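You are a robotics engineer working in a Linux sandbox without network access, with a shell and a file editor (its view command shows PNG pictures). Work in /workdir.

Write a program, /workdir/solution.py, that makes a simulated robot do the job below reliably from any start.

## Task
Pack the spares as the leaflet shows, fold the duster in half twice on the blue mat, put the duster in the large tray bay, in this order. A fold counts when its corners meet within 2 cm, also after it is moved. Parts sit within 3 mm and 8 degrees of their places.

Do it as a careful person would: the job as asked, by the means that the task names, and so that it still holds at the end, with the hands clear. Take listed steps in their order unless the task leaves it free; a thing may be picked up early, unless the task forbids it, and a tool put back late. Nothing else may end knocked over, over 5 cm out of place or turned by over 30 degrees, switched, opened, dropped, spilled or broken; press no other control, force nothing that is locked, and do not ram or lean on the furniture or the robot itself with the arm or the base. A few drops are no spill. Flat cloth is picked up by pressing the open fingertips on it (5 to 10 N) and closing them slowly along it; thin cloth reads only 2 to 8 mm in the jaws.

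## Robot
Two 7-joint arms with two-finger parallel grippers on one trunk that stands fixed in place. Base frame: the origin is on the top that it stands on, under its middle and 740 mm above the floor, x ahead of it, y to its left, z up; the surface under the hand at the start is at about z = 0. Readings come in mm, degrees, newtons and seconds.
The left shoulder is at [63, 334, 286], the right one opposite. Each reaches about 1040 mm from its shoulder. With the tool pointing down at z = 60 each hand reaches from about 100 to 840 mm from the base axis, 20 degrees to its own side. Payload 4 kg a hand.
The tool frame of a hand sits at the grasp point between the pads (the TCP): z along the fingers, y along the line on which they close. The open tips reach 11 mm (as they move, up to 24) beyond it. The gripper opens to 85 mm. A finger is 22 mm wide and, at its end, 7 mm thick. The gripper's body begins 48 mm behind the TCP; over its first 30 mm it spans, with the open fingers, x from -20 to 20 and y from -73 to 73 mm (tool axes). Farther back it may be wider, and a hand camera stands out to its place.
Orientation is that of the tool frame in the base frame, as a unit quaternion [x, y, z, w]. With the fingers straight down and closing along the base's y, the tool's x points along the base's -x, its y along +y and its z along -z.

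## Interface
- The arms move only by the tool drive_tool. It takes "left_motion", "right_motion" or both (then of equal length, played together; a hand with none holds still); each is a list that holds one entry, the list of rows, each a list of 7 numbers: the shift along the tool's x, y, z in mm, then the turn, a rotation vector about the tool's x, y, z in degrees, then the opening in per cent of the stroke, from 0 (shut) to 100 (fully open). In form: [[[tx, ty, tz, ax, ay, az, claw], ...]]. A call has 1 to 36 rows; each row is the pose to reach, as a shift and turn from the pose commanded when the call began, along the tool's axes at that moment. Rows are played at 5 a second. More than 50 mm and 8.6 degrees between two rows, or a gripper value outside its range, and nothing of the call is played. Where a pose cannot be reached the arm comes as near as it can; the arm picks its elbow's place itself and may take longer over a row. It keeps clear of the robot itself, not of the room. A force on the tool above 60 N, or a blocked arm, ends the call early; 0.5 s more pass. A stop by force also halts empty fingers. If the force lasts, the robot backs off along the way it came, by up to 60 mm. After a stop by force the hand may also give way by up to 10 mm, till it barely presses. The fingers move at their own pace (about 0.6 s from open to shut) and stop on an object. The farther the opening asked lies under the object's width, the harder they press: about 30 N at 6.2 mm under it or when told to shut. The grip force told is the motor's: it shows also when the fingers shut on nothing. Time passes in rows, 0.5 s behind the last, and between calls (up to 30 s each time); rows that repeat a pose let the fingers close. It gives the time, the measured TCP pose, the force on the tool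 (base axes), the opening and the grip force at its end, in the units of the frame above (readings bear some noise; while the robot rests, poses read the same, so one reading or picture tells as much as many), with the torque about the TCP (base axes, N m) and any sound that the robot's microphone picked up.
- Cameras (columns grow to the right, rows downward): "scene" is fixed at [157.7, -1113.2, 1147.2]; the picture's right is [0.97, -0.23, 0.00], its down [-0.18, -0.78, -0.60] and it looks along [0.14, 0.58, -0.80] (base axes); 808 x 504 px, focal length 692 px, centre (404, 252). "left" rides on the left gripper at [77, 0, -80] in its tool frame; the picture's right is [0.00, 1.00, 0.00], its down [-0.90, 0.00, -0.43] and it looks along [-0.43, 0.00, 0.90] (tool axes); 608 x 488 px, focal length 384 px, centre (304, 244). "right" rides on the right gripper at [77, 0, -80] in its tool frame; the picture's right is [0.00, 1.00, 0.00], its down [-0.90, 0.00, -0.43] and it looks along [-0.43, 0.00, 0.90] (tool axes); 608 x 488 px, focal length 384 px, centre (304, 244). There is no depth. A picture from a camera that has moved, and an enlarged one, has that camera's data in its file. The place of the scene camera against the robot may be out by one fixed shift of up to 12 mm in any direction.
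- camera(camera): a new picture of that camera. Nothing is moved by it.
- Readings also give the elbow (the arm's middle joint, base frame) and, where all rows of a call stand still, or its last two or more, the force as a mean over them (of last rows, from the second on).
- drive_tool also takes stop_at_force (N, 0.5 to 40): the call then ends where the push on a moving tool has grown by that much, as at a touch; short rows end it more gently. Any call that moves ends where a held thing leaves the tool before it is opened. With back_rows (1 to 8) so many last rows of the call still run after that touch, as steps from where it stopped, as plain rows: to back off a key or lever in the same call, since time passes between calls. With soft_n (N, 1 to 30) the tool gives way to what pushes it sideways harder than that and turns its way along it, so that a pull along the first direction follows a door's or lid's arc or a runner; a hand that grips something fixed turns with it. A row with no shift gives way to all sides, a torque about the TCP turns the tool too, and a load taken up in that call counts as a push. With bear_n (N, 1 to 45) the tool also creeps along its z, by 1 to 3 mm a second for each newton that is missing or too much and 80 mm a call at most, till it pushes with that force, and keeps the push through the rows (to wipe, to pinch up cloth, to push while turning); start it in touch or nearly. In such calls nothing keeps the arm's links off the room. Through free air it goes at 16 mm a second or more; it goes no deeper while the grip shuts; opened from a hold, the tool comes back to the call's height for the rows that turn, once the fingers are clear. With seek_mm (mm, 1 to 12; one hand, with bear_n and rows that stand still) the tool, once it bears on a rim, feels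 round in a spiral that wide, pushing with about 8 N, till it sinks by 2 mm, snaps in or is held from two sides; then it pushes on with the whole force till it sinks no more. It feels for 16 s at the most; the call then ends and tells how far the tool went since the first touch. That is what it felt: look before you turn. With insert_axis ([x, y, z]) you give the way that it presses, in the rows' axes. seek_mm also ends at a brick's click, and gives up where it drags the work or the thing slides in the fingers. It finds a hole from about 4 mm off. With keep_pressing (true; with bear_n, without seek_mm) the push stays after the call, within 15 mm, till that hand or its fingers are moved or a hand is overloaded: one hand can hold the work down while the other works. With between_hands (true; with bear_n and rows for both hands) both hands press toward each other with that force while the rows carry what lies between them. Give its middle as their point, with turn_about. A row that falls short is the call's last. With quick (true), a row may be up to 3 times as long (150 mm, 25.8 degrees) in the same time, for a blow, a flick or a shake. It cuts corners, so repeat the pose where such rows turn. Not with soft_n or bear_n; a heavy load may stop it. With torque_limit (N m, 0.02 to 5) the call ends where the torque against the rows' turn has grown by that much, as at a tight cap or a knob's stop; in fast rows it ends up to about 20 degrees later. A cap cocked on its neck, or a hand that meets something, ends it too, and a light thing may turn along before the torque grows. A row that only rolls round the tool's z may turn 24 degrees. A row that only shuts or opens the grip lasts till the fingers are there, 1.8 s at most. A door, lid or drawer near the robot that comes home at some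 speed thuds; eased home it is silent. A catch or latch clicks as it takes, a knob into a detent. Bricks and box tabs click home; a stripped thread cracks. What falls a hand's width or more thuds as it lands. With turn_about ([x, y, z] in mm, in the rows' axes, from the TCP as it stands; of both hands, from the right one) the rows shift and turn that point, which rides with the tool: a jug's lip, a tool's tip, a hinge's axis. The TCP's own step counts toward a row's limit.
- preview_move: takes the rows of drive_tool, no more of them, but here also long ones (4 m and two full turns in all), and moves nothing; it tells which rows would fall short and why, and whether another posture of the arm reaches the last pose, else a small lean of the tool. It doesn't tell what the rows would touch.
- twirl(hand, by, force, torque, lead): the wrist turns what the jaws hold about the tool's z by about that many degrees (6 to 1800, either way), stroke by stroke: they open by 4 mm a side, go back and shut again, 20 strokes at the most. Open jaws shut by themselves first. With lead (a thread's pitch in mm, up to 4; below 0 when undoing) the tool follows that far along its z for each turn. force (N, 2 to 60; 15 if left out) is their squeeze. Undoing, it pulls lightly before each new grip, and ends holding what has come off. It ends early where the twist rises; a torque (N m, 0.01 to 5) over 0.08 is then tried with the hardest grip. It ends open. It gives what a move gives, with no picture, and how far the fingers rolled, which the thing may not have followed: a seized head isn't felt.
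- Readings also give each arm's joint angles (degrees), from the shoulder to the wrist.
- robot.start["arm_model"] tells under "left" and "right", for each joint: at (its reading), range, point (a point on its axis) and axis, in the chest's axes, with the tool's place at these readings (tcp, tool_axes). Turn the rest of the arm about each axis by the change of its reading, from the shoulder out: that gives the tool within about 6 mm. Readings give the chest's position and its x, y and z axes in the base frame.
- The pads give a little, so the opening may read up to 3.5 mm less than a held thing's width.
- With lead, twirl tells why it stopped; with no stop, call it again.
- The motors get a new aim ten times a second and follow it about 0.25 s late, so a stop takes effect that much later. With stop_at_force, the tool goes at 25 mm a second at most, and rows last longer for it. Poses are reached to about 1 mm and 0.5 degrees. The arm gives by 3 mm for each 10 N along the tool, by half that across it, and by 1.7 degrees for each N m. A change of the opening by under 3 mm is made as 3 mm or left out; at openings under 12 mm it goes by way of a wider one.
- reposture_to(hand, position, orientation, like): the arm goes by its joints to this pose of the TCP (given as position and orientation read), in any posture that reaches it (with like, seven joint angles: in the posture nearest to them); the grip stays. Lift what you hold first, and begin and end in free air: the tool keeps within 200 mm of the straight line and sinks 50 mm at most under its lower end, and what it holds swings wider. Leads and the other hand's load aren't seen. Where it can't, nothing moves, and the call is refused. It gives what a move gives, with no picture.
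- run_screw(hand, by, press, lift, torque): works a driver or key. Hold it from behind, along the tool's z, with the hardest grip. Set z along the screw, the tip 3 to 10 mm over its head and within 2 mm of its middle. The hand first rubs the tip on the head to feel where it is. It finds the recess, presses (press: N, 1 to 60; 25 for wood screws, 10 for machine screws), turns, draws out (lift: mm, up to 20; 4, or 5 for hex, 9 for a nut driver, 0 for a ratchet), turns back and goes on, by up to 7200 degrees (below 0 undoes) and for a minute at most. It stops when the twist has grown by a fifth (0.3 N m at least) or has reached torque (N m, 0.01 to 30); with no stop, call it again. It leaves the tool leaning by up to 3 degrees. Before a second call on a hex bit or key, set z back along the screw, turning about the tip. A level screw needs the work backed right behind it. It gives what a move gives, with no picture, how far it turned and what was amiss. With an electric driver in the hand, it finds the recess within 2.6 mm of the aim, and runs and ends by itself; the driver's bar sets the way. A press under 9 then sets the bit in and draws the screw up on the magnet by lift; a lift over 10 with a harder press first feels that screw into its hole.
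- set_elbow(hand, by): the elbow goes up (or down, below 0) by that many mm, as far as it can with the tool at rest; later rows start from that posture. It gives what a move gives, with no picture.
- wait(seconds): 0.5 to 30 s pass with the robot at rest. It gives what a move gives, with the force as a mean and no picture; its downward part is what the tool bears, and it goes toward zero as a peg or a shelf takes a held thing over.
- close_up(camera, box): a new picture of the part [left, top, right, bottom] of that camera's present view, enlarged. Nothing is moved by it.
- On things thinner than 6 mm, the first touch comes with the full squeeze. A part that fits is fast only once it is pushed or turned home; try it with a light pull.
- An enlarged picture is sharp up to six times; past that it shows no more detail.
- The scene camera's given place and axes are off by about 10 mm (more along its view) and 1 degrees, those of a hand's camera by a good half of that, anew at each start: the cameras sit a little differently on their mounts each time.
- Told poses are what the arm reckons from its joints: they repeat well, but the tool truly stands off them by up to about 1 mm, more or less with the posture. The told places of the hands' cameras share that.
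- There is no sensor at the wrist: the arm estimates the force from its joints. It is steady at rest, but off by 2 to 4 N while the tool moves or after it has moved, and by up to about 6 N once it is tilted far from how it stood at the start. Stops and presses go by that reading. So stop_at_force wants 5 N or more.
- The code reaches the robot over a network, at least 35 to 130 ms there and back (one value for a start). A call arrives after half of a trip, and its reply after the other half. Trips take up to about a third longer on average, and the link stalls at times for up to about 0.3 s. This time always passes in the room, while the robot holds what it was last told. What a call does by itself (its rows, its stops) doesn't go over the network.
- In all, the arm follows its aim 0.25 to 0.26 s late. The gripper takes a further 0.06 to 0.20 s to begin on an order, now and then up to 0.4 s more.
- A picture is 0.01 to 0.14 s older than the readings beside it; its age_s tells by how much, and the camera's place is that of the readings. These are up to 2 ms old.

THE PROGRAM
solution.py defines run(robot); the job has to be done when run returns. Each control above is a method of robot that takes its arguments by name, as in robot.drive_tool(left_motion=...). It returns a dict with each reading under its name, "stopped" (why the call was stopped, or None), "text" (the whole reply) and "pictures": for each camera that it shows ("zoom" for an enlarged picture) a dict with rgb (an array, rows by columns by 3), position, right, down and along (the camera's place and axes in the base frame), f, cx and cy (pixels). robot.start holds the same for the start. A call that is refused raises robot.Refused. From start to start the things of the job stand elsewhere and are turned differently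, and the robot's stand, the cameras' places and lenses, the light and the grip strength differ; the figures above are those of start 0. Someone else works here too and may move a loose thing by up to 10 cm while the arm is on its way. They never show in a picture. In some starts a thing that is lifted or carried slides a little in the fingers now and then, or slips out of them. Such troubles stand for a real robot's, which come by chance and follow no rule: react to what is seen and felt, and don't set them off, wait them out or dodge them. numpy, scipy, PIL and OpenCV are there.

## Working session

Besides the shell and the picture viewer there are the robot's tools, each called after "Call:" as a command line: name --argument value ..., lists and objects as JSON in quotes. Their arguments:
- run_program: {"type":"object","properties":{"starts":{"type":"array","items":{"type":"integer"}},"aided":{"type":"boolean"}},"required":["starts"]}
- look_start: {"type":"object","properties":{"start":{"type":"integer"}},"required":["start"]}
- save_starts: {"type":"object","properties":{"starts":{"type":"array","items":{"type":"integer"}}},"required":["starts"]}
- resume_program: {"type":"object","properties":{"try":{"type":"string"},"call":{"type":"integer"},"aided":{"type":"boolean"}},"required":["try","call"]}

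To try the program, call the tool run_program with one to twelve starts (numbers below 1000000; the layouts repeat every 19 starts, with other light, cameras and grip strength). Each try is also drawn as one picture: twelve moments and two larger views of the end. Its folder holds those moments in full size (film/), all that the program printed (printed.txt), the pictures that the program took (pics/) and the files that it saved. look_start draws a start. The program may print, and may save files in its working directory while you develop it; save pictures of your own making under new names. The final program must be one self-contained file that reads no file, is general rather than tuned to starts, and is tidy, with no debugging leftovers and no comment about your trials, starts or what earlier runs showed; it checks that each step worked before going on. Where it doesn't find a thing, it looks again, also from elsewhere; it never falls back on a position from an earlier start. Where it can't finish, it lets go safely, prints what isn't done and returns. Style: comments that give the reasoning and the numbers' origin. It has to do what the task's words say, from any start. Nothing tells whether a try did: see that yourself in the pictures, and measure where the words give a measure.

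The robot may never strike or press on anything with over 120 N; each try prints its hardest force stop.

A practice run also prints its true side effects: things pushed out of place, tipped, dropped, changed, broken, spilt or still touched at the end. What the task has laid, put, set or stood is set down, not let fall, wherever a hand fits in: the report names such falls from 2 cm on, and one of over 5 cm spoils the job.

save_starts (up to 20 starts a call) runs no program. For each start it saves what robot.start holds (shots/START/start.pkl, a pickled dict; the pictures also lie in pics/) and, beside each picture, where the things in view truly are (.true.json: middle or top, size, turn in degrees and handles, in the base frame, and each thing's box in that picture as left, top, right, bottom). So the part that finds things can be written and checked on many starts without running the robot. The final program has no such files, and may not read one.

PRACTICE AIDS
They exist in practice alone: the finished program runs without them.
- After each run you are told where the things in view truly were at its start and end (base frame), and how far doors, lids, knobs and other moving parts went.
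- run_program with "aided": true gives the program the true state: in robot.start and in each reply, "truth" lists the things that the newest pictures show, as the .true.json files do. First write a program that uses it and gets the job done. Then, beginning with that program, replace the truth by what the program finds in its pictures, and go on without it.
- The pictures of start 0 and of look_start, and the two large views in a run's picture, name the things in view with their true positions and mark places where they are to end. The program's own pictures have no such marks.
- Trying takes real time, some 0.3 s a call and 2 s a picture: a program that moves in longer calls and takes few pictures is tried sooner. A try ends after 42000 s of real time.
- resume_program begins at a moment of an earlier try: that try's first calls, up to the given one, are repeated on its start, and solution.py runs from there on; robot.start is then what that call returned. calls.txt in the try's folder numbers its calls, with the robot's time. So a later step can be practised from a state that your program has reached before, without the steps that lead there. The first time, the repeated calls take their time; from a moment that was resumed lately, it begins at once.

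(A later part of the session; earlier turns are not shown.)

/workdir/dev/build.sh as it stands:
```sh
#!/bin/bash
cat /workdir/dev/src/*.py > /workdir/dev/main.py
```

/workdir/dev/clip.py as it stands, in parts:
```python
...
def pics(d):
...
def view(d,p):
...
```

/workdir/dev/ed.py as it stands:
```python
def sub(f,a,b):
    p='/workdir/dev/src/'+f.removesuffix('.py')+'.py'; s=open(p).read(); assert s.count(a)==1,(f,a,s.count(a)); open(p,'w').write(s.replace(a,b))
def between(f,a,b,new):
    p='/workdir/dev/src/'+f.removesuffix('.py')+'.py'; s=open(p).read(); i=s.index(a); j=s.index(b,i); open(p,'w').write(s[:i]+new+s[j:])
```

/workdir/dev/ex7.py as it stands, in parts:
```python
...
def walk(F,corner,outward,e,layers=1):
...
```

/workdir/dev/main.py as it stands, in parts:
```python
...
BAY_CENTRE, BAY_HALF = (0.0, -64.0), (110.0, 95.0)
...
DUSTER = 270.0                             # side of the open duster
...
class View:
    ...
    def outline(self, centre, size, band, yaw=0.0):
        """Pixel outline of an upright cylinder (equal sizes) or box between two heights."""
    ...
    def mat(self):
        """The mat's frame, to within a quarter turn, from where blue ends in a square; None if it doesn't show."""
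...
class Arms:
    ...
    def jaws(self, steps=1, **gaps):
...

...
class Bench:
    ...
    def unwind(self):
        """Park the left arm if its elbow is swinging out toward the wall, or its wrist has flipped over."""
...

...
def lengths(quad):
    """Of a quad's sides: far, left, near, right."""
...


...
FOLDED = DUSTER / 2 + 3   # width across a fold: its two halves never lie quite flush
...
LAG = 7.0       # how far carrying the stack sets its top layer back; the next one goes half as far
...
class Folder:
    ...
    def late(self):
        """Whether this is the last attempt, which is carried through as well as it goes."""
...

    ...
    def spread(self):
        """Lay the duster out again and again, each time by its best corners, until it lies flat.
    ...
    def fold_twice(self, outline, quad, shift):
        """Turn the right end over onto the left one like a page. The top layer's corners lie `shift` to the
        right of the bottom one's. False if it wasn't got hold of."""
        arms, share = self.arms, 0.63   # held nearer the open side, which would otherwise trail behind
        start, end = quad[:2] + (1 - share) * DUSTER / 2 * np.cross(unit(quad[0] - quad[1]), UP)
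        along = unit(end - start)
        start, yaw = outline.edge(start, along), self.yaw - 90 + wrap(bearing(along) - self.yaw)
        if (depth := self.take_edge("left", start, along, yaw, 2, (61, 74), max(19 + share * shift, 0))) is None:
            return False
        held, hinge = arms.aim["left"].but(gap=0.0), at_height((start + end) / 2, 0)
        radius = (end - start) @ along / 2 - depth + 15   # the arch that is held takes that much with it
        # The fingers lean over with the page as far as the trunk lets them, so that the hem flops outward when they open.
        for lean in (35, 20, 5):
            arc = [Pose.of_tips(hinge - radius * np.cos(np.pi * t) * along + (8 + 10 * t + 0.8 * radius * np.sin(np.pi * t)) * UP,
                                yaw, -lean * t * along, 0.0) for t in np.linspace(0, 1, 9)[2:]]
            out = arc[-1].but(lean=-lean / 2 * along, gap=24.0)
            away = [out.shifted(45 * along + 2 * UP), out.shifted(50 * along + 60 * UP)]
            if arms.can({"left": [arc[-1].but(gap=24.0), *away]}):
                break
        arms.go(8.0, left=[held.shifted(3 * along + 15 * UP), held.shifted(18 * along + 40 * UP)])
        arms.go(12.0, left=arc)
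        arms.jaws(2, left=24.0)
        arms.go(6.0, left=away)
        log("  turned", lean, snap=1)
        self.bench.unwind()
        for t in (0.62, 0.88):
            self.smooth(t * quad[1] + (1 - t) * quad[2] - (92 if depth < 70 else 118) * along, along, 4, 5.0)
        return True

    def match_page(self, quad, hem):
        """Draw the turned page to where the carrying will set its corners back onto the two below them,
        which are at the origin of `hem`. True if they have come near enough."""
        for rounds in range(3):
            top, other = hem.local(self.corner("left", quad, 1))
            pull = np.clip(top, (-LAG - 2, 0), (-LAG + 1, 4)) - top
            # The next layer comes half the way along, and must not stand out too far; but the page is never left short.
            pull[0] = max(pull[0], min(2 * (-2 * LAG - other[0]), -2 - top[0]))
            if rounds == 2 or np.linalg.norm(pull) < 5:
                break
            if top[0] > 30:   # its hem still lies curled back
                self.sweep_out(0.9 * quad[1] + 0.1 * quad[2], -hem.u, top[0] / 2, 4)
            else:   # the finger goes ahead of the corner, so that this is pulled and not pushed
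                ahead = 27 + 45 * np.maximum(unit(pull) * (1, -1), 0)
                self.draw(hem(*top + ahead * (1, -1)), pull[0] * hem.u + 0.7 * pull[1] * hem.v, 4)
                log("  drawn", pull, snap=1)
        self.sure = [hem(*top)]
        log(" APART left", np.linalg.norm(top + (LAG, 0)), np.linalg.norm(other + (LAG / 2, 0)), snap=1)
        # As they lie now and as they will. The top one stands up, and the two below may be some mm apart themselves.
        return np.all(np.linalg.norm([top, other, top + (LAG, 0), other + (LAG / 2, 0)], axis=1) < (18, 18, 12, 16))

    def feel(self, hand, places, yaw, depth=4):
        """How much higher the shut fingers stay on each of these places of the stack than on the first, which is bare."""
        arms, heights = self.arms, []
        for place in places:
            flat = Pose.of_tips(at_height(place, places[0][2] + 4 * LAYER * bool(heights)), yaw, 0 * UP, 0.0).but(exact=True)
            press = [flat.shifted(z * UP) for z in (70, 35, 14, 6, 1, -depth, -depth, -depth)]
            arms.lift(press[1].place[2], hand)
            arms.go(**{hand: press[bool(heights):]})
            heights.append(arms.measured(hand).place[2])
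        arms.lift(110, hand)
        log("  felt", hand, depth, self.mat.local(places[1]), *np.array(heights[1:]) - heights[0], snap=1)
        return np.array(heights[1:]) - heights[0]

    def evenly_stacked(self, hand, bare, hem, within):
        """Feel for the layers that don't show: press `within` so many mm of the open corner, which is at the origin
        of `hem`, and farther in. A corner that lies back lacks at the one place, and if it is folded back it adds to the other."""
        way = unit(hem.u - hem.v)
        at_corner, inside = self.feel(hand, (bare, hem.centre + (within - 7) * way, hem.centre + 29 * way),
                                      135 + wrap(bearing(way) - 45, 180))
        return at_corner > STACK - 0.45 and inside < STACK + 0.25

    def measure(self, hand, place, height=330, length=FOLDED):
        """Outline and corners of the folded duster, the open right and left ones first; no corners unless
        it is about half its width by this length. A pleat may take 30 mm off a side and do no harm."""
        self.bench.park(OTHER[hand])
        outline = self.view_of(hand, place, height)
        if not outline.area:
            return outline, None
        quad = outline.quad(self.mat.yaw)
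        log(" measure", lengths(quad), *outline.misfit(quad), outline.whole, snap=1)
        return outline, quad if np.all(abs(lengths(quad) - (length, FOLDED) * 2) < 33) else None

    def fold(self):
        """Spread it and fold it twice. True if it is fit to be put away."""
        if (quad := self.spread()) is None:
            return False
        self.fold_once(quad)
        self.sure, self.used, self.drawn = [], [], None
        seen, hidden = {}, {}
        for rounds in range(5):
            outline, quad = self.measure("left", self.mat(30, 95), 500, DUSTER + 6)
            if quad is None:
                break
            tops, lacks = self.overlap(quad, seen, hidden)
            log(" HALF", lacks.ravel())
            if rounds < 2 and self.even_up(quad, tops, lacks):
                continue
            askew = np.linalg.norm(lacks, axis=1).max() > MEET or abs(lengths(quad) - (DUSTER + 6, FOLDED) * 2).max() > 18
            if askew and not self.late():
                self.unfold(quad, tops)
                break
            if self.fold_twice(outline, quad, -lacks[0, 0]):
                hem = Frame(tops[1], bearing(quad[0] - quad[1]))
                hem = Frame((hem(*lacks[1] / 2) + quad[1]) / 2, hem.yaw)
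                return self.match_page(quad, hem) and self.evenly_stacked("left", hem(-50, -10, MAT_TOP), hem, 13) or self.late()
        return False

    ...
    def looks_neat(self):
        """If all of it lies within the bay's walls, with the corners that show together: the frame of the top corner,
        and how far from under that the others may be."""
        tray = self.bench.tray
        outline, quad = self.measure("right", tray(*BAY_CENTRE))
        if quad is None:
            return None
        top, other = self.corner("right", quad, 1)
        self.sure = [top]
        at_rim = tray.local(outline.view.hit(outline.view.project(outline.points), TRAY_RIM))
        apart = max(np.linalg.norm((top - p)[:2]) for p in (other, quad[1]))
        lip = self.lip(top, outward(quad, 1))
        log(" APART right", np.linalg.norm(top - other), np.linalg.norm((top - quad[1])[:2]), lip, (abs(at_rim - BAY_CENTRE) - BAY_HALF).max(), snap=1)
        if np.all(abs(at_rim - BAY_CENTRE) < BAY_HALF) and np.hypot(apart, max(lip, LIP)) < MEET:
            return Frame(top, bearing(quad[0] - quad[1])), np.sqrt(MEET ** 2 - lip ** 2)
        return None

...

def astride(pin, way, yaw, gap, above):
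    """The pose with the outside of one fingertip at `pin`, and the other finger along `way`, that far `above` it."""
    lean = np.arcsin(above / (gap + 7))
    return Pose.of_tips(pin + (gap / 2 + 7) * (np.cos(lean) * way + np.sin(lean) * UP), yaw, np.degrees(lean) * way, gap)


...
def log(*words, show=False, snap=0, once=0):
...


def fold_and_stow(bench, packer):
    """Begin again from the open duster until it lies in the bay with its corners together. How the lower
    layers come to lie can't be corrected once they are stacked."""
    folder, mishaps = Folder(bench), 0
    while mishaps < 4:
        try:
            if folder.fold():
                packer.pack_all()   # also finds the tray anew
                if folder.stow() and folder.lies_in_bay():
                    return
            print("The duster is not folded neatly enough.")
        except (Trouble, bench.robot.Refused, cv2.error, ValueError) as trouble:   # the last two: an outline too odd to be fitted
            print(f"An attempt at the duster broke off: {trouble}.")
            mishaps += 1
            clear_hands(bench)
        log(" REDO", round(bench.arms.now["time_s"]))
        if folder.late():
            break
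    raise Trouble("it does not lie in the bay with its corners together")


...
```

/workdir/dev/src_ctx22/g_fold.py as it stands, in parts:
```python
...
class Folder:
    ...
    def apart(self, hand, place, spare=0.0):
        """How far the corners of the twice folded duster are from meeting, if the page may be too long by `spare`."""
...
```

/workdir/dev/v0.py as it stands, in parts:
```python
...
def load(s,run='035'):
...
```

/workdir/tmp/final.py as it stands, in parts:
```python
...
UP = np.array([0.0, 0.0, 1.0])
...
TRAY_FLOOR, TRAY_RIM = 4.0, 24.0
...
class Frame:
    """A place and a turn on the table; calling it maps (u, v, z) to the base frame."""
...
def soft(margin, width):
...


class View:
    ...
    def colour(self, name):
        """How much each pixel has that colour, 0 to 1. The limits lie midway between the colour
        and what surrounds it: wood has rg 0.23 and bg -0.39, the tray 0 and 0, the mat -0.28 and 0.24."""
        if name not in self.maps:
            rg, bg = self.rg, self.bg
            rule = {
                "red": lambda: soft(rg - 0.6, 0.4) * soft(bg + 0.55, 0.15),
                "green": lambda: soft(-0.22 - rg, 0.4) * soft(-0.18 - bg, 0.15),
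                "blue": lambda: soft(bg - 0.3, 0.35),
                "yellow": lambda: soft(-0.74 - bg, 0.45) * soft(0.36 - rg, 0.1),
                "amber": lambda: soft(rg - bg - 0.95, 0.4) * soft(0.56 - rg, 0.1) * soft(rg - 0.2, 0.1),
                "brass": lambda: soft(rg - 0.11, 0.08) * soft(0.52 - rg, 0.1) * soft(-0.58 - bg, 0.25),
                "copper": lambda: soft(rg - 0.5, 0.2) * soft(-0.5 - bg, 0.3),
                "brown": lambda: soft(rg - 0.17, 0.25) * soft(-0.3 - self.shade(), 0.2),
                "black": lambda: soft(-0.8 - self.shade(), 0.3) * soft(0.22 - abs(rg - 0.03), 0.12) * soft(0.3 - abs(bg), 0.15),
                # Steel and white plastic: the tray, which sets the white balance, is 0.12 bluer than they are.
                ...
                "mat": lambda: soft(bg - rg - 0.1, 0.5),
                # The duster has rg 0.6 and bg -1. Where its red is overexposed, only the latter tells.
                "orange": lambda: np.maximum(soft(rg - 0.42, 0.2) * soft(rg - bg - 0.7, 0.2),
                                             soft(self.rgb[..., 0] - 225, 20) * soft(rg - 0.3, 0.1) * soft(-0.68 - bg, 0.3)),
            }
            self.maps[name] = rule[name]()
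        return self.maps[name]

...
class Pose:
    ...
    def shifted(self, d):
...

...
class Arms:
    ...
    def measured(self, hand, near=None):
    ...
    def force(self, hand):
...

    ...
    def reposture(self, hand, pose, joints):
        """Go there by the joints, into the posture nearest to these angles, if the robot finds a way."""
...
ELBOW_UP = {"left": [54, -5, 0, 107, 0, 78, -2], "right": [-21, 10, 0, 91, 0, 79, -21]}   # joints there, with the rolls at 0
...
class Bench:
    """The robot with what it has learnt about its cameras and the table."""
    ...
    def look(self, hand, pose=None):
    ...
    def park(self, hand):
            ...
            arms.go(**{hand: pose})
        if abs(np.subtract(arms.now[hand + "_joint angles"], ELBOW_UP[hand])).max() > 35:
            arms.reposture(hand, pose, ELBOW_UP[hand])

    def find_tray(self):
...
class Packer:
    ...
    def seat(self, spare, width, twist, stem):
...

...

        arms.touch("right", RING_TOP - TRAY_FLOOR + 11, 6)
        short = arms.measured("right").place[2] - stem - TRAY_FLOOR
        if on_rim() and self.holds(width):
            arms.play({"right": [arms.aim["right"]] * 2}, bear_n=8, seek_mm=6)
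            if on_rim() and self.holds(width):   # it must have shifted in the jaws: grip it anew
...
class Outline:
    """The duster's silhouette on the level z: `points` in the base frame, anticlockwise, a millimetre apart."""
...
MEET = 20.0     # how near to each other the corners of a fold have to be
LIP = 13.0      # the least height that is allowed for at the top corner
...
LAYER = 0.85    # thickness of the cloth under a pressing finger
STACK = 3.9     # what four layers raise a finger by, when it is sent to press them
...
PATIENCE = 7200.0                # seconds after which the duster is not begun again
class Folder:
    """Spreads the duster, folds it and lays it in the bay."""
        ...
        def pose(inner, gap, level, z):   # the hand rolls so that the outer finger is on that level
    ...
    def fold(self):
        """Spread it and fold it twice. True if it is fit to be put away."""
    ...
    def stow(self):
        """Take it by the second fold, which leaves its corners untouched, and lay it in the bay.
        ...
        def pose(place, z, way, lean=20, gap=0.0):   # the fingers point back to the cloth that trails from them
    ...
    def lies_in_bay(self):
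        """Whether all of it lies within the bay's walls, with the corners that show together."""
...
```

```bash
cd /workdir && cp -r dev/src dev/src_ctx25 && python3 - <<'E'
import sys; sys.path.insert(0,'dev')
from ed import *
sub('b_see','''                # The duster has rg 0.6 and bg -1. Where its red is overexposed, only the latter tells.
                "orange": lambda: np.maximum(soft(rg - 0.42, 0.2) * soft(rg - bg - 0.7, 0.2),
                                             soft(self.rgb[..., 0] - 225, 20) * soft(rg - 0.3, 0.1) * soft(-0.68 - bg, 0.3)),
''','''                # The duster has rg 0.6 and bg -1. The more its red is overexposed, the less the former tells.
                "orange": lambda: np.maximum(soft(rg - 0.42, 0.2) * soft(rg - bg - 0.7, 0.2), soft(-0.68 - bg, 0.3)
                                             * np.maximum(soft(red - 225, 20) * soft(rg - 0.3, 0.1), soft(red - 246, 6))),
''')
sub('b_see','''            rg, bg = self.rg, self.bg
''','''            rg, bg, red = self.rg, self.bg, self.rgb[..., 0]
''')
sub('d_bench','''        if abs(np.subtract(arms.now[hand + "_joint angles"], ELBOW_UP[hand])).max() > 35:
            arms.reposture(hand, pose, ELBOW_UP[hand])
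''','''        for rise in (0, 30, 60, 90):   # the robot doesn't find a way to every place
            if abs(np.subtract(arms.now[hand + "_joint angles"], ELBOW_UP[hand])).max() > 35:
                arms.reposture(hand, pose.shifted(rise * UP), ELBOW_UP[hand])
''')
sub('e_pack','''        short = arms.measured("right").place[2] - stem - TRAY_FLOOR
        log("  down", spare.name, short, arms.force("right"), show=abs(short) > 2.5)
''','''        log("  down", spare.name, arms.measured("right").place[2] - stem - TRAY_FLOOR, arms.force("right"))
''')
sub('g_fold','def feel(self, hand, places, yaw, depth=4):','def feel(self, hand, places, yaw):')
sub('g_fold','(70, 35, 14, 6, 1, -depth, -depth, -depth)]','(70, 35, 14, 6, 1, -4, -4, -4)]   # the arm gives 4 mm at 13 N')
sub('g_fold','log("  felt", hand, depth,','log("  felt", hand,')
sub('g_fold','''        return at_corner > STACK - 0.45 and inside < STACK + 0.25
''','''        return at_corner > STACK - LAYER / 2 and inside < STACK + LAYER / 3   # a flap may lie under only part of the finger
''')
sub('g_fold','''np.hypot(apart, max(lip, LIP)) < MEET:
''','''np.hypot(apart, max(lip + 2, LIP)) < MEET:   # 2 mm for the lip's error
''')
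E
bash dev/build.sh; python3 dev/final.py /tmp/final.py 3300; python3 -m pyflakes /tmp/final.py 2>&1 | head; cat dev/clip.py | head -40; grep -n "flat = Pose.of_tips" -B5 -A10 /tmp/final.py
```

```text
sole body: if not self.holds(width):
2083 lines; longest 145
python3.13: No module named pyflakes
import sys,glob,json,os,pickle,re,numpy as np,cv2
sys.path.insert(0,'/workdir/dev'); import main as M
from PIL import Image
def pics(d):
    calls=[int(l.split()[0]) for l in open(d+'/calls.txt') if l.split()[-1]=='camera']
    ps=sorted([p for p in glob.glob(d+'/pics/*.png') if not os.path.basename(p).startswith('000')],key=lambda p:int(os.path.basename(p).split('_')[0]))
    return dict(zip(calls,ps))
def view(d,p):
    b=pickle.load(open(d+'/bench.pkl','rb')); h='left' if 'left' in os.path.basename(p) else 'right'
    j=json.load(open(p[:-4]+'.json')); j['rgb']=np.array(Image.open(p).convert('RGB'))
    return M.View(j,b['mount'][h],b['white'][h]),b,h
if __name__=='__main__':
  for d in [d for g in sys.argv[1].split(',') for d in sorted(glob.glob('/workdir/runs/'+g))]:
    m=pics(d); cs=sorted({int(l[1:l.index(']')]) for l in open(d+'/log.txt') if ' truth ' in l}); R=[]
    for c in cs[::max(len(cs)//10,1)]:
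        if c not in m or 'scene' in m[c]: continue
        v,b,h=view(d,m[c]); o=(v.bg<-0.75)&(v.rg>0.3); w=(abs(v.bg+.4)<.15)&(abs(v.rg-.2)<.15)
        if o.sum()>3000 and h=='left': R.append((np.median(v.rg[o]),np.median(v.bg[o]),(v.rgb[o][:,0]>251).mean(),np.percentile(v.bg[w],3),np.percentile(v.rg[w],97),(v.rgb[w][:,0]>251).mean()))
    if R: R=np.array(R); print(d[-11:],np.round(b['white']['left'],2),'rg %.2f..%.2f bg %.2f..%.2f clip %.2f | wood bg %.2f rg %.2f clip %.2f'%(R[:,0].min(),R[:,0].max(),R[:,1].min(),R[:,1].max(),R[:,2].max(),R[:,3].min(),R[:,4].max(),R[:,5].max()))
1893-
1894-    def feel(self, hand, places, yaw):
1895-        """How much higher the shut fingers stay on each of these places of the stack than on the first, which is bare."""
1896-        arms, heights = self.arms, []
1897-        for place in places:
1898:            flat = Pose.of_tips(at_height(place, places[0][2] + 4 * LAYER * bool(heights)), yaw, 0 * UP, 0.0).but(exact=True)
1899-            press = [flat.shifted(z * UP) for z in (70, 35, 14, 6, 1, -4, -4, -4)]   # the arm gives 4 mm at 13 N
1900-            arms.lift(press[1].place[2], hand)
1901-            arms.go(**{hand: press[bool(heights):]})
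1902-            heights.append(arms.measured(hand).place[2])
1903-        arms.lift(110, hand)
1904-        return np.array(heights[1:]) - heights[0]
1905-
1906-    def evenly_stacked(self, hand, bare, hem, within):
1907-        """Feel for the layers that don't show: press `within` so many mm of the open corner, which is at the origin
1908-        of `hem`, and farther in. A corner that lies back lacks at the one place, and if it is folded back it adds to the other."""
```

```bash
cd /workdir && for d in runs/202_start128 runs/201_start115; do echo $d; awk '($10>90||$10<-90)' $d/joints.txt | head -5; done; python3 - <<'E'
import glob,re
tot=ref=0
for d in glob.glob('/workdir/runs/20[12]_*'):
    t=open(d+'/calls.txt').read(); tot+=t.count('reposture')
print(tot)
E
```

```text
runs/202_start128
115 120 -8 97 : 137 30 62 138 125 -20 -75 | 420 -470 330 : -12 11 12 91 -2 79 -21
117 220 110 330 : 136 32 123 108 154 -90 -143 | 420 -470 330 : -12 11 12 91 -2 79 -21
120 189 -82 58 : 98 52 49 96 138 -68 -77 | 420 -470 330 : -12 11 12 91 -2 79 -21
121 161 -52 45 : 107 45 50 114 132 -48 -73 | 420 -470 330 : -12 11 12 91 -2 79 -21
122 162 -53 90 : 110 41 55 112 137 -54 -77 | 420 -470 330 : -12 11 12 91 -2 79 -21
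runs/201_start115
190 150 -36 36 : 95 39 -3 142 124 34 -86 | 419 -471 329 : -14 10 10 91 -2 79 -21
191 150 -36 37 : 94 39 -3 142 124 34 -86 | 419 -471 329 : -14 10 10 91 -2 79 -21
192 115 -1 97 : 138 30 63 139 124 -19 -75 | 419 -471 329 : -14 10 10 91 -2 79 -21
195 186 -75 57 : 99 52 50 98 137 -68 -77 | 419 -471 329 : -14 10 10 91 -2 79 -21
196 156 -46 44 : 108 45 51 116 130 -48 -72 | 419 -471 329 : -14 10 10 91 -2 79 -21
54
```

```bash
cd /workdir && cat > /tmp/mk3.py <<'E'
import sys; sys.path.insert(0,'/workdir/dev')
from clip import *
from multiprocessing import Pool
def f(d):
    out=[]
    try: m=pics(d)
    except Exception: return out
    cs=sorted({int(l[1:l.index(']')]) for l in open(d+'/log.txt') if l.startswith('[') and (' truth ' in l or ' corner ' in l or 'APART right' in l)})
    for c in cs[::3]+cs[-4:]:
        if c not in m or 'scene' in m[c]: continue
        v,b,h=view(d,m[c]); S=M.soft
        new=v.colour('orange'); old=np.maximum(S(v.rg-.42,.2)*S(v.rg-v.bg-.7,.2),S(v.rgb[...,0]-225,20)*S(v.rg-.3,.1)*S(-.68-v.bg,.3))
        def big(x):
            n,l,s,_=cv2.connectedComponentsWithStats(np.uint8(x>.5)); return s[1:,4].max() if n>1 else 0
        out.append((int(big(new)-big(old)),int(big(new)),m[c][14:]))
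    return out
if __name__=='__main__':
    cv2.setNumThreads(1)
    ds=[d for g in ('197_*','198_start44','199_start66','20[012]_*') for d in sorted(glob.glob('/workdir/runs/'+g))]
    with Pool(6) as p: R=sorted(set(sum(p.map(f,ds),[])),reverse=True)
    print(len(R)); [print(r) for r in R[:14]]
E
timeout 100 python3 /tmp/mk3.py; python3 - <<'E'
import ast,re
src=open('/tmp/final.py').read(); t=ast.parse(src)
names=re.findall(r'[A-Za-z_]\w*',src)
from collections import Counter
C=Counter(names)
for n in ast.walk(t):
    if isinstance(n,(ast.FunctionDef,ast.ClassDef)) and C[n.name]<2 and not n.name.startswith('__'): print('unused def',n.name)
    if isinstance(n,ast.FunctionDef):
        st={x.id for x in ast.walk(n) if isinstance(x,ast.Name) and isinstance(x.ctx,ast.Store)}|{a.arg for a in n.args.args}
        ld={x.id for x in ast.walk(n) if isinstance(x,ast.Name) and isinstance(x.ctx,ast.Load)}
        u=st-ld-{'_','self'}
        if u: print(n.name,u)
for n in t.body:
    if isinstance(n,ast.Assign):
        for x in ast.walk(n):
            if isinstance(x,ast.Name) and isinstance(x.ctx,ast.Store) and C[x.id]<2: print('unused const',x.id)
print([l for l in src.split('\n') if re.search(r'(?i)\b(trial|practice|start \d|earlier run|debug|truth|todo|tries|tried)\b',l)])
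E
sed -n 1,60p /tmp/final.py
```

```text
615
(29128, 29375, '202_start122/pics/285_right.png')
(10, 44244, '197_start88/pics/530_left.png')
(4, 38441, '197_start92/pics/1076_left.png')
(0, 83360, '201_start115/pics/255_left.png')
(0, 78283, '200_start98/pics/348_left.png')
(0, 74295, '202_start130/pics/193_left.png')
(0, 74137, '200_start95/pics/206_left.png')
(0, 72288, '200_start95/pics/218_left.png')
(0, 71383, '200_start95/pics/229_left.png')
(0, 69785, '202_start122/pics/228_left.png')
(0, 69509, '197_start94/pics/797_left.png')
(0, 69040, '197_start86/pics/642_left.png')
(0, 69039, '202_start128/pics/129_left.png')
(0, 67861, '197_start91/pics/434_left.png')
['        yaw, tried = tray.yaw + 180, []', '                if all(np.linalg.norm((place - p)[:2]) > 15 for p in tried):', '                    tried.append(place)', '        reckons may be some newtons off, so a hand that stays empty tries again with more, and from the full width."""']
"""Pack the spares, fold the duster twice on the mat and lay it in the large tray bay.

Lengths are in mm and angles in degrees. Sizes of the things are their catalogue sizes;
where the things stand is always read from the pictures of the two hand cameras.
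"""
import cv2
import numpy as np
from scipy import ndimage
from scipy.optimize import least_squares, nnls
from scipy.spatial.transform import Rotation

HANDS = ("left", "right")
UP = np.array([0.0, 0.0, 1.0])
STROKE = 85.0                              # full opening of the jaws
CAMERA_AT = np.array([77.0, 0.0, -80.0])   # hand camera in the tool frame
CAMERA_TILT = 25.5                         # its axis against the tool's: asin(0.43)
WRIST = 310.0                              # TCP to the centre of the wrist
SHOULDER = {"left": np.array([63.0, 334, 286]), "right": np.array([63.0, -334, 286])}
FOLDED_ARM = 262.0                         # least shoulder-to-wrist span the elbow allows

# The tray in its own frame: u along the rows of holders, v from the bay to the holders.
TRAY_HALF = (113.0, 165.0)
TRAY_FLOOR, TRAY_RIM = 4.0, 24.0
BAY_CENTRE, BAY_HALF = (0.0, -64.0), (110.0, 95.0)
DIVIDER = 31.0                             # v of the wall between the bay and the holders
RING_TOP, RING_WALL = 20.0, 3.0
MAT_HALF, MAT_TOP = 190.0, 3.0
DUSTER = 270.0                             # side of the open duster


class Spare:
    """A part. `bands` are its stretches as (colour, width, (from height, to height)), the telling one
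    first; `tips` is the height above its foot at which the fingertips hold it; `seat` is its holder
    in the tray frame and `holder` that holder's colour."""

    def __init__(self, name, size, height, bands, tips, seat, holder):
        self.name, self.size, self.height, self.bands = name, size, height, bands
        self.tips, self.seat, self.holder = tips, seat, holder
        self.colour, _, self.band = bands[0]
        self.boxy = size[0] != size[1]
        self.two_headed = bands[0][0] == bands[-1][0]   # both ends look alike from afar
        self.radius = np.hypot(*size) / 2 if self.boxy else size[0] / 2
        self.play = 1.0 if self.boxy else 1.5     # between it and its holder, each side
        self.skin, self.normals, self.paint = self.sample()
        self.colours = np.array([colour for colour, _, _ in bands])[self.paint]

    def sample(self):
        """Some 300 evenly spread points of the surface, with their normals and their band's number."""
        x, y, z = grid = np.mgrid[-20:20, -20:20, -2:66] + 0.5
        solid = np.zeros(x.shape, int)
        for k, (_, width, (low, high)) in enumerate(self.bands):
            across = (abs(x) < width / 2) & (abs(y) < self.size[1] / 2) if self.boxy else np.hypot(x, y) < width / 2
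            solid[across & (low < z) & (z < high)] = k + 1
        slope = -np.array(np.gradient(ndimage.gaussian_filter(np.float32(solid > 0), 1.0)))
        shell = np.flatnonzero((solid > 0) & ~ndimage.binary_erosion(solid > 0))
        chosen = np.random.default_rng(0).permutation(shell)[:300]
        normals = slope.reshape(3, -1).T[chosen]
        normals /= np.linalg.norm(normals, axis=1, keepdims=True) + 1e-9
        return grid.reshape(3, -1).T[chosen] + normals / 2, normals, solid.ravel()[chosen] - 1
```

```bash
cd /workdir && python3 - <<'E'
import sys; sys.path.insert(0,'dev')
from ed import *
sub('g_fold','''        return np.all(np.linalg.norm([top, other, top + (LAG, 0), other + (LAG / 2, 0)], axis=1) < (18, 18, 12, 16))
''','''        apart = np.linalg.norm([top, other, top + (LAG, 0), other + (LAG / 2, 0)], axis=1)
        return passes(np.all(apart < (18, 18, 12, 16)), f"the second fold's corners are {apart.max():.0f} mm off")
''')
sub('g_fold','''        return at_corner > STACK - LAYER / 2 and inside < STACK + LAYER / 3   # a flap may lie under only part of the finger
''','''        return passes(at_corner > STACK - LAYER / 2 and inside < STACK + LAYER / 3,   # a flap may lie under only part of the finger
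                      f"the stack is {at_corner:.1f} mm thick at its corner and {inside:.1f} mm farther in")
''')
sub('g_fold','''        if not outline.area:
            return outline, None
        quad = outline.quad(self.mat.yaw)
''','''        if not passes(outline.area, "the duster does not show where it should lie"):
            return outline, None
        quad = outline.quad(self.mat.yaw)
''')
sub('g_fold','''        return outline, quad if np.all(abs(lengths(quad) - (length, FOLDED) * 2) < 33) else None
''','''        off = abs(lengths(quad) - (length, FOLDED) * 2).max()
        return outline, quad if passes(off < 33, f"a side of the folded duster is {off:.0f} mm off its length") else None
''')
sub('g_fold','''        if (quad := self.spread()) is None:
            return False
''','''        if not passes((quad := self.spread()) is not None, "the duster does not come to lie flat"):
            return False
''')
sub('g_fold','''            askew = np.linalg.norm(lacks, axis=1).max() > MEET or abs(lengths(quad) - (DUSTER + 6, FOLDED) * 2).max() > 18
            if askew and not self.late():
''','''            even = np.linalg.norm(lacks, axis=1).max() < MEET and abs(lengths(quad) - (DUSTER + 6, FOLDED) * 2).max() < 18
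            if not passes(even, "the first fold is askew") and not self.late():
''')
sub('g_fold','''        if np.all(abs(at_rim - BAY_CENTRE) < BAY_HALF) and np.hypot(apart, max(lip + 2, LIP)) < MEET:   # 2 mm for the lip's error
''','''        if passes(np.all(abs(at_rim - BAY_CENTRE) < BAY_HALF), "the duster reaches over the bay's wall") and passes(
                np.hypot(apart, max(lip + 2, LIP)) < MEET,   # the lip's height is known to about 2 mm
                f"in the bay the corners are {apart:.0f} mm apart, and the top one stands {lip:.0f} mm high"):
''')
sub('g_fold','''def astride(pin, way, yaw, gap, above):''','''def passes(check, complaint):
    """The outcome of a check. One that fails is told."""
    if not check:
        print(f"Not good enough: {complaint}.")
    return bool(check)


def astride(pin, way, yaw, gap, above):''')
sub('z_run','''            print("The duster is not folded neatly enough.")
''','''            print(f"The attempt at the duster has failed at {bench.arms.now['time_s']:.0f} s.")
''')
sub('g_fold','''        log("  turned", lean, snap=1)
        self.bench.unwind()
''','''        log("  turned", lean, snap=1)
        arms.jaws(left=0.0)
        self.bench.unwind()
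''')
E
cat dev/mk.sh; head -30 /tmp/t3.py; head -12 /tmp/t4.py
```

```text
#!/bin/bash
# mk.sh patience : solution.py = program + practice log
cd /workdir; bash dev/build.sh; cat dev/main.py dev/harness.py > solution.py; echo "PATIENCE = $1" >> solution.py; python3 -c "import solution"
import sys,os; sys.path.insert(0,'/workdir'); sys.path.insert(0,'/workdir/dev'); os.chdir('/tmp')
import numpy as np,pickle,json
from PIL import Image
import solution as S
from clip import pics
from scipy.spatial.transform import Rotation as R
d='/workdir/runs/200_start97'
L=open(d+'/log.txt').read().split('\n'); n=[int(l[1:l.index(']')]) for l in L if ' FLAT ' in l][0]
m=pics(d); p=m[max(k for k in m if k<=n and 'scene' not in m[k])]
pic=json.load(open(p[:-4]+'.json')); pic['rgb']=np.array(Image.open(p).convert('RGB'))
st=pickle.load(open('/workdir/shots/0/start.pkl','rb'))
class Rb:
    class Refused(Exception): pass
    def __init__(s): s.start={k:v for k,v in st.items() if k!='truth'}; s.n=dict(s.start)
    def drive_tool(s,**k):
        for h in S.HANDS:
            if h+'_motion' in k:
                rows=np.array(k[h+'_motion'][0]); prev=np.zeros(6)
                for r in rows:
                    assert np.linalg.norm(r[:3]-prev[:3])<=50 and np.degrees((R.from_rotvec(prev[3:6],degrees=True).inv()*R.from_rotvec(r[3:6],degrees=True)).magnitude())<=8.6
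                    prev=r
                q=R.from_quat(s.n[h+'_orientation']); s.n[h+'_position']=list(np.array(s.n[h+'_position'])+q.apply(r[:3])); s.n[h+'_orientation']=list((q*R.from_rotvec(r[3:6],degrees=True)).as_quat())
                s.n[h+'_gripper_width']=max(r[6]*.85,2); s.n[h+'_grip_force']=30
                print(h[0],len(rows),np.round(s.n[h+'_position']),np.round(R.from_quat(s.n[h+'_orientation']).apply([0,0,1]),2),round(r[6]*.85),end=' ')
        print([x for x in k if 'motion' not in x]); s.n['stopped']=None
        return dict(s.n)
    def preview_move(s,**k): return dict(text='ok')
    def camera(s,camera): return dict(pictures={camera:pic})
b=S.Bench(Rb()); B=pickle.load(open(d+'/bench.pkl','rb')); b.mat=S.Frame(*B['mat']); b.tray=S.Frame(*B['tray']); b.white=B['white']
f=S.Folder(b); o=S.Outline(b.look('left'),5); f.fold_once(o.quad(b.mat.yaw))
import sys,os; sys.path.insert(0,'/workdir'); sys.path.insert(0,'/workdir/dev'); os.chdir('/tmp')
import numpy as np,pickle,json
from PIL import Image
import solution as S
from clip import pics
from scipy.spatial.transform import Rotation as R
d='/workdir/runs/201_start108'
L=open(d+'/log.txt').read().split('\n'); n=[int(l[1:l.index(']')]) for l in L if ' FLAT ' in l][0]
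m=pics(d); p=m[max(k for k in m if k<=n and 'scene' not in m[k])]
pic=json.load(open(p[:-4]+'.json')); pic['rgb']=np.array(Image.open(p).convert('RGB'))
st=pickle.load(open('/workdir/shots/0/start.pkl','rb'))
class Rb:
```

```bash
cd /workdir && python3 - <<'E'
import sys; sys.path.insert(0,'dev')
from ed import *
sub('g_fold','''        arms.jaws(left=0.0)
        self.bench.unwind()
''','''        self.bench.unwind()
''')
E
python3 dev/final.py solution.py 3300 && cat > /tmp/t5.py <<'E'
import sys,os; sys.path.insert(0,'/workdir'); sys.path.insert(0,'/workdir/dev'); os.chdir('/tmp')
import numpy as np,pickle,json
from PIL import Image
import solution as S
from clip import pics
from scipy.spatial.transform import Rotation as R
st=pickle.load(open('/workdir/shots/0/start.pkl','rb'))
class Rb:
    class Refused(Exception): pass
    def __init__(s,ps): s.start={k:v for k,v in st.items() if k!='truth'}; s.n=dict(s.start); s.ps=ps
    def drive_tool(s,**k):
        for h in S.HANDS:
            if h+'_motion' in k:
                r=np.array(k[h+'_motion'][0])[-1]
                q=R.from_quat(s.n[h+'_orientation']); s.n[h+'_position']=list(np.array(s.n[h+'_position'])+q.apply(r[:3])); s.n[h+'_orientation']=list((q*R.from_rotvec(r[3:6],degrees=True)).as_quat())
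                s.n[h+'_gripper_width']=max(r[6]*.85,3); s.n[h+'_grip_force']=30
        s.n['stopped']=None
        return dict(s.n)
    def reposture_to(s,**k): raise s.Refused()
    def preview_move(s,**k): return dict(text='ok')
    def camera(s,camera):
        p=s.ps.pop(0); assert camera in p,(camera,p)
        pic=json.load(open(p[:-4]+'.json')); pic['rgb']=np.array(Image.open(p).convert('RGB')); return dict(pictures={camera:pic})
for n in (126,129,121,125,119):
    d=f'/workdir/runs/202_start{n}'; L=open(d+'/log.txt').read().split('\n'); m=pics(d)
    c=[int(l[1:l.index(']')]) for l in L if ' FLAT ' in l][0]; c=max(k for k in m if k<=c and 'scene' not in m[k])
    b=S.Bench(Rb([p for k,p in m.items() if k>=c and 'scene' not in p])); B=pickle.load(open(d+'/bench.pkl','rb')); b.mat=S.Frame(*B['mat']); b.tray=S.Frame(*B['tray']); b.white=B['white']; b.mount=B['mount']
    f=S.Folder(b); f.spread=lambda: S.Outline(b.look('left'),5).quad(b.mat.yaw)
    print(n,f.fold(),f.stow(),f.lies_in_bay())
E
python3 /tmp/t5.py
```

```text
sole body: if not self.holds(width):
2095 lines; longest 145
Not good enough: the stack is 3.4 mm thick at its corner and 3.4 mm farther in.
Not good enough: the stack is 3.4 mm thick at its corner and 3.4 mm farther in.
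126 False True False
Not good enough: the stack is 3.4 mm thick at its corner and 3.4 mm farther in.
Not good enough: the stack is 3.4 mm thick at its corner and 3.4 mm farther in.
129 False True False
Not good enough: the stack is 3.4 mm thick at its corner and 3.4 mm farther in.
Not good enough: in the bay the corners are 11 mm apart, and the top one stands 15 mm high.
121 False True False
Not good enough: the stack is 3.4 mm thick at its corner and 3.4 mm farther in.
Not good enough: in the bay the corners are 19 mm apart, and the top one stands 15 mm high.
125 False True False
Not good enough: the second fold's corners are 23 mm off.
Not good enough: in the bay the corners are 19 mm apart, and the top one stands 17 mm high.
119 False True False
```

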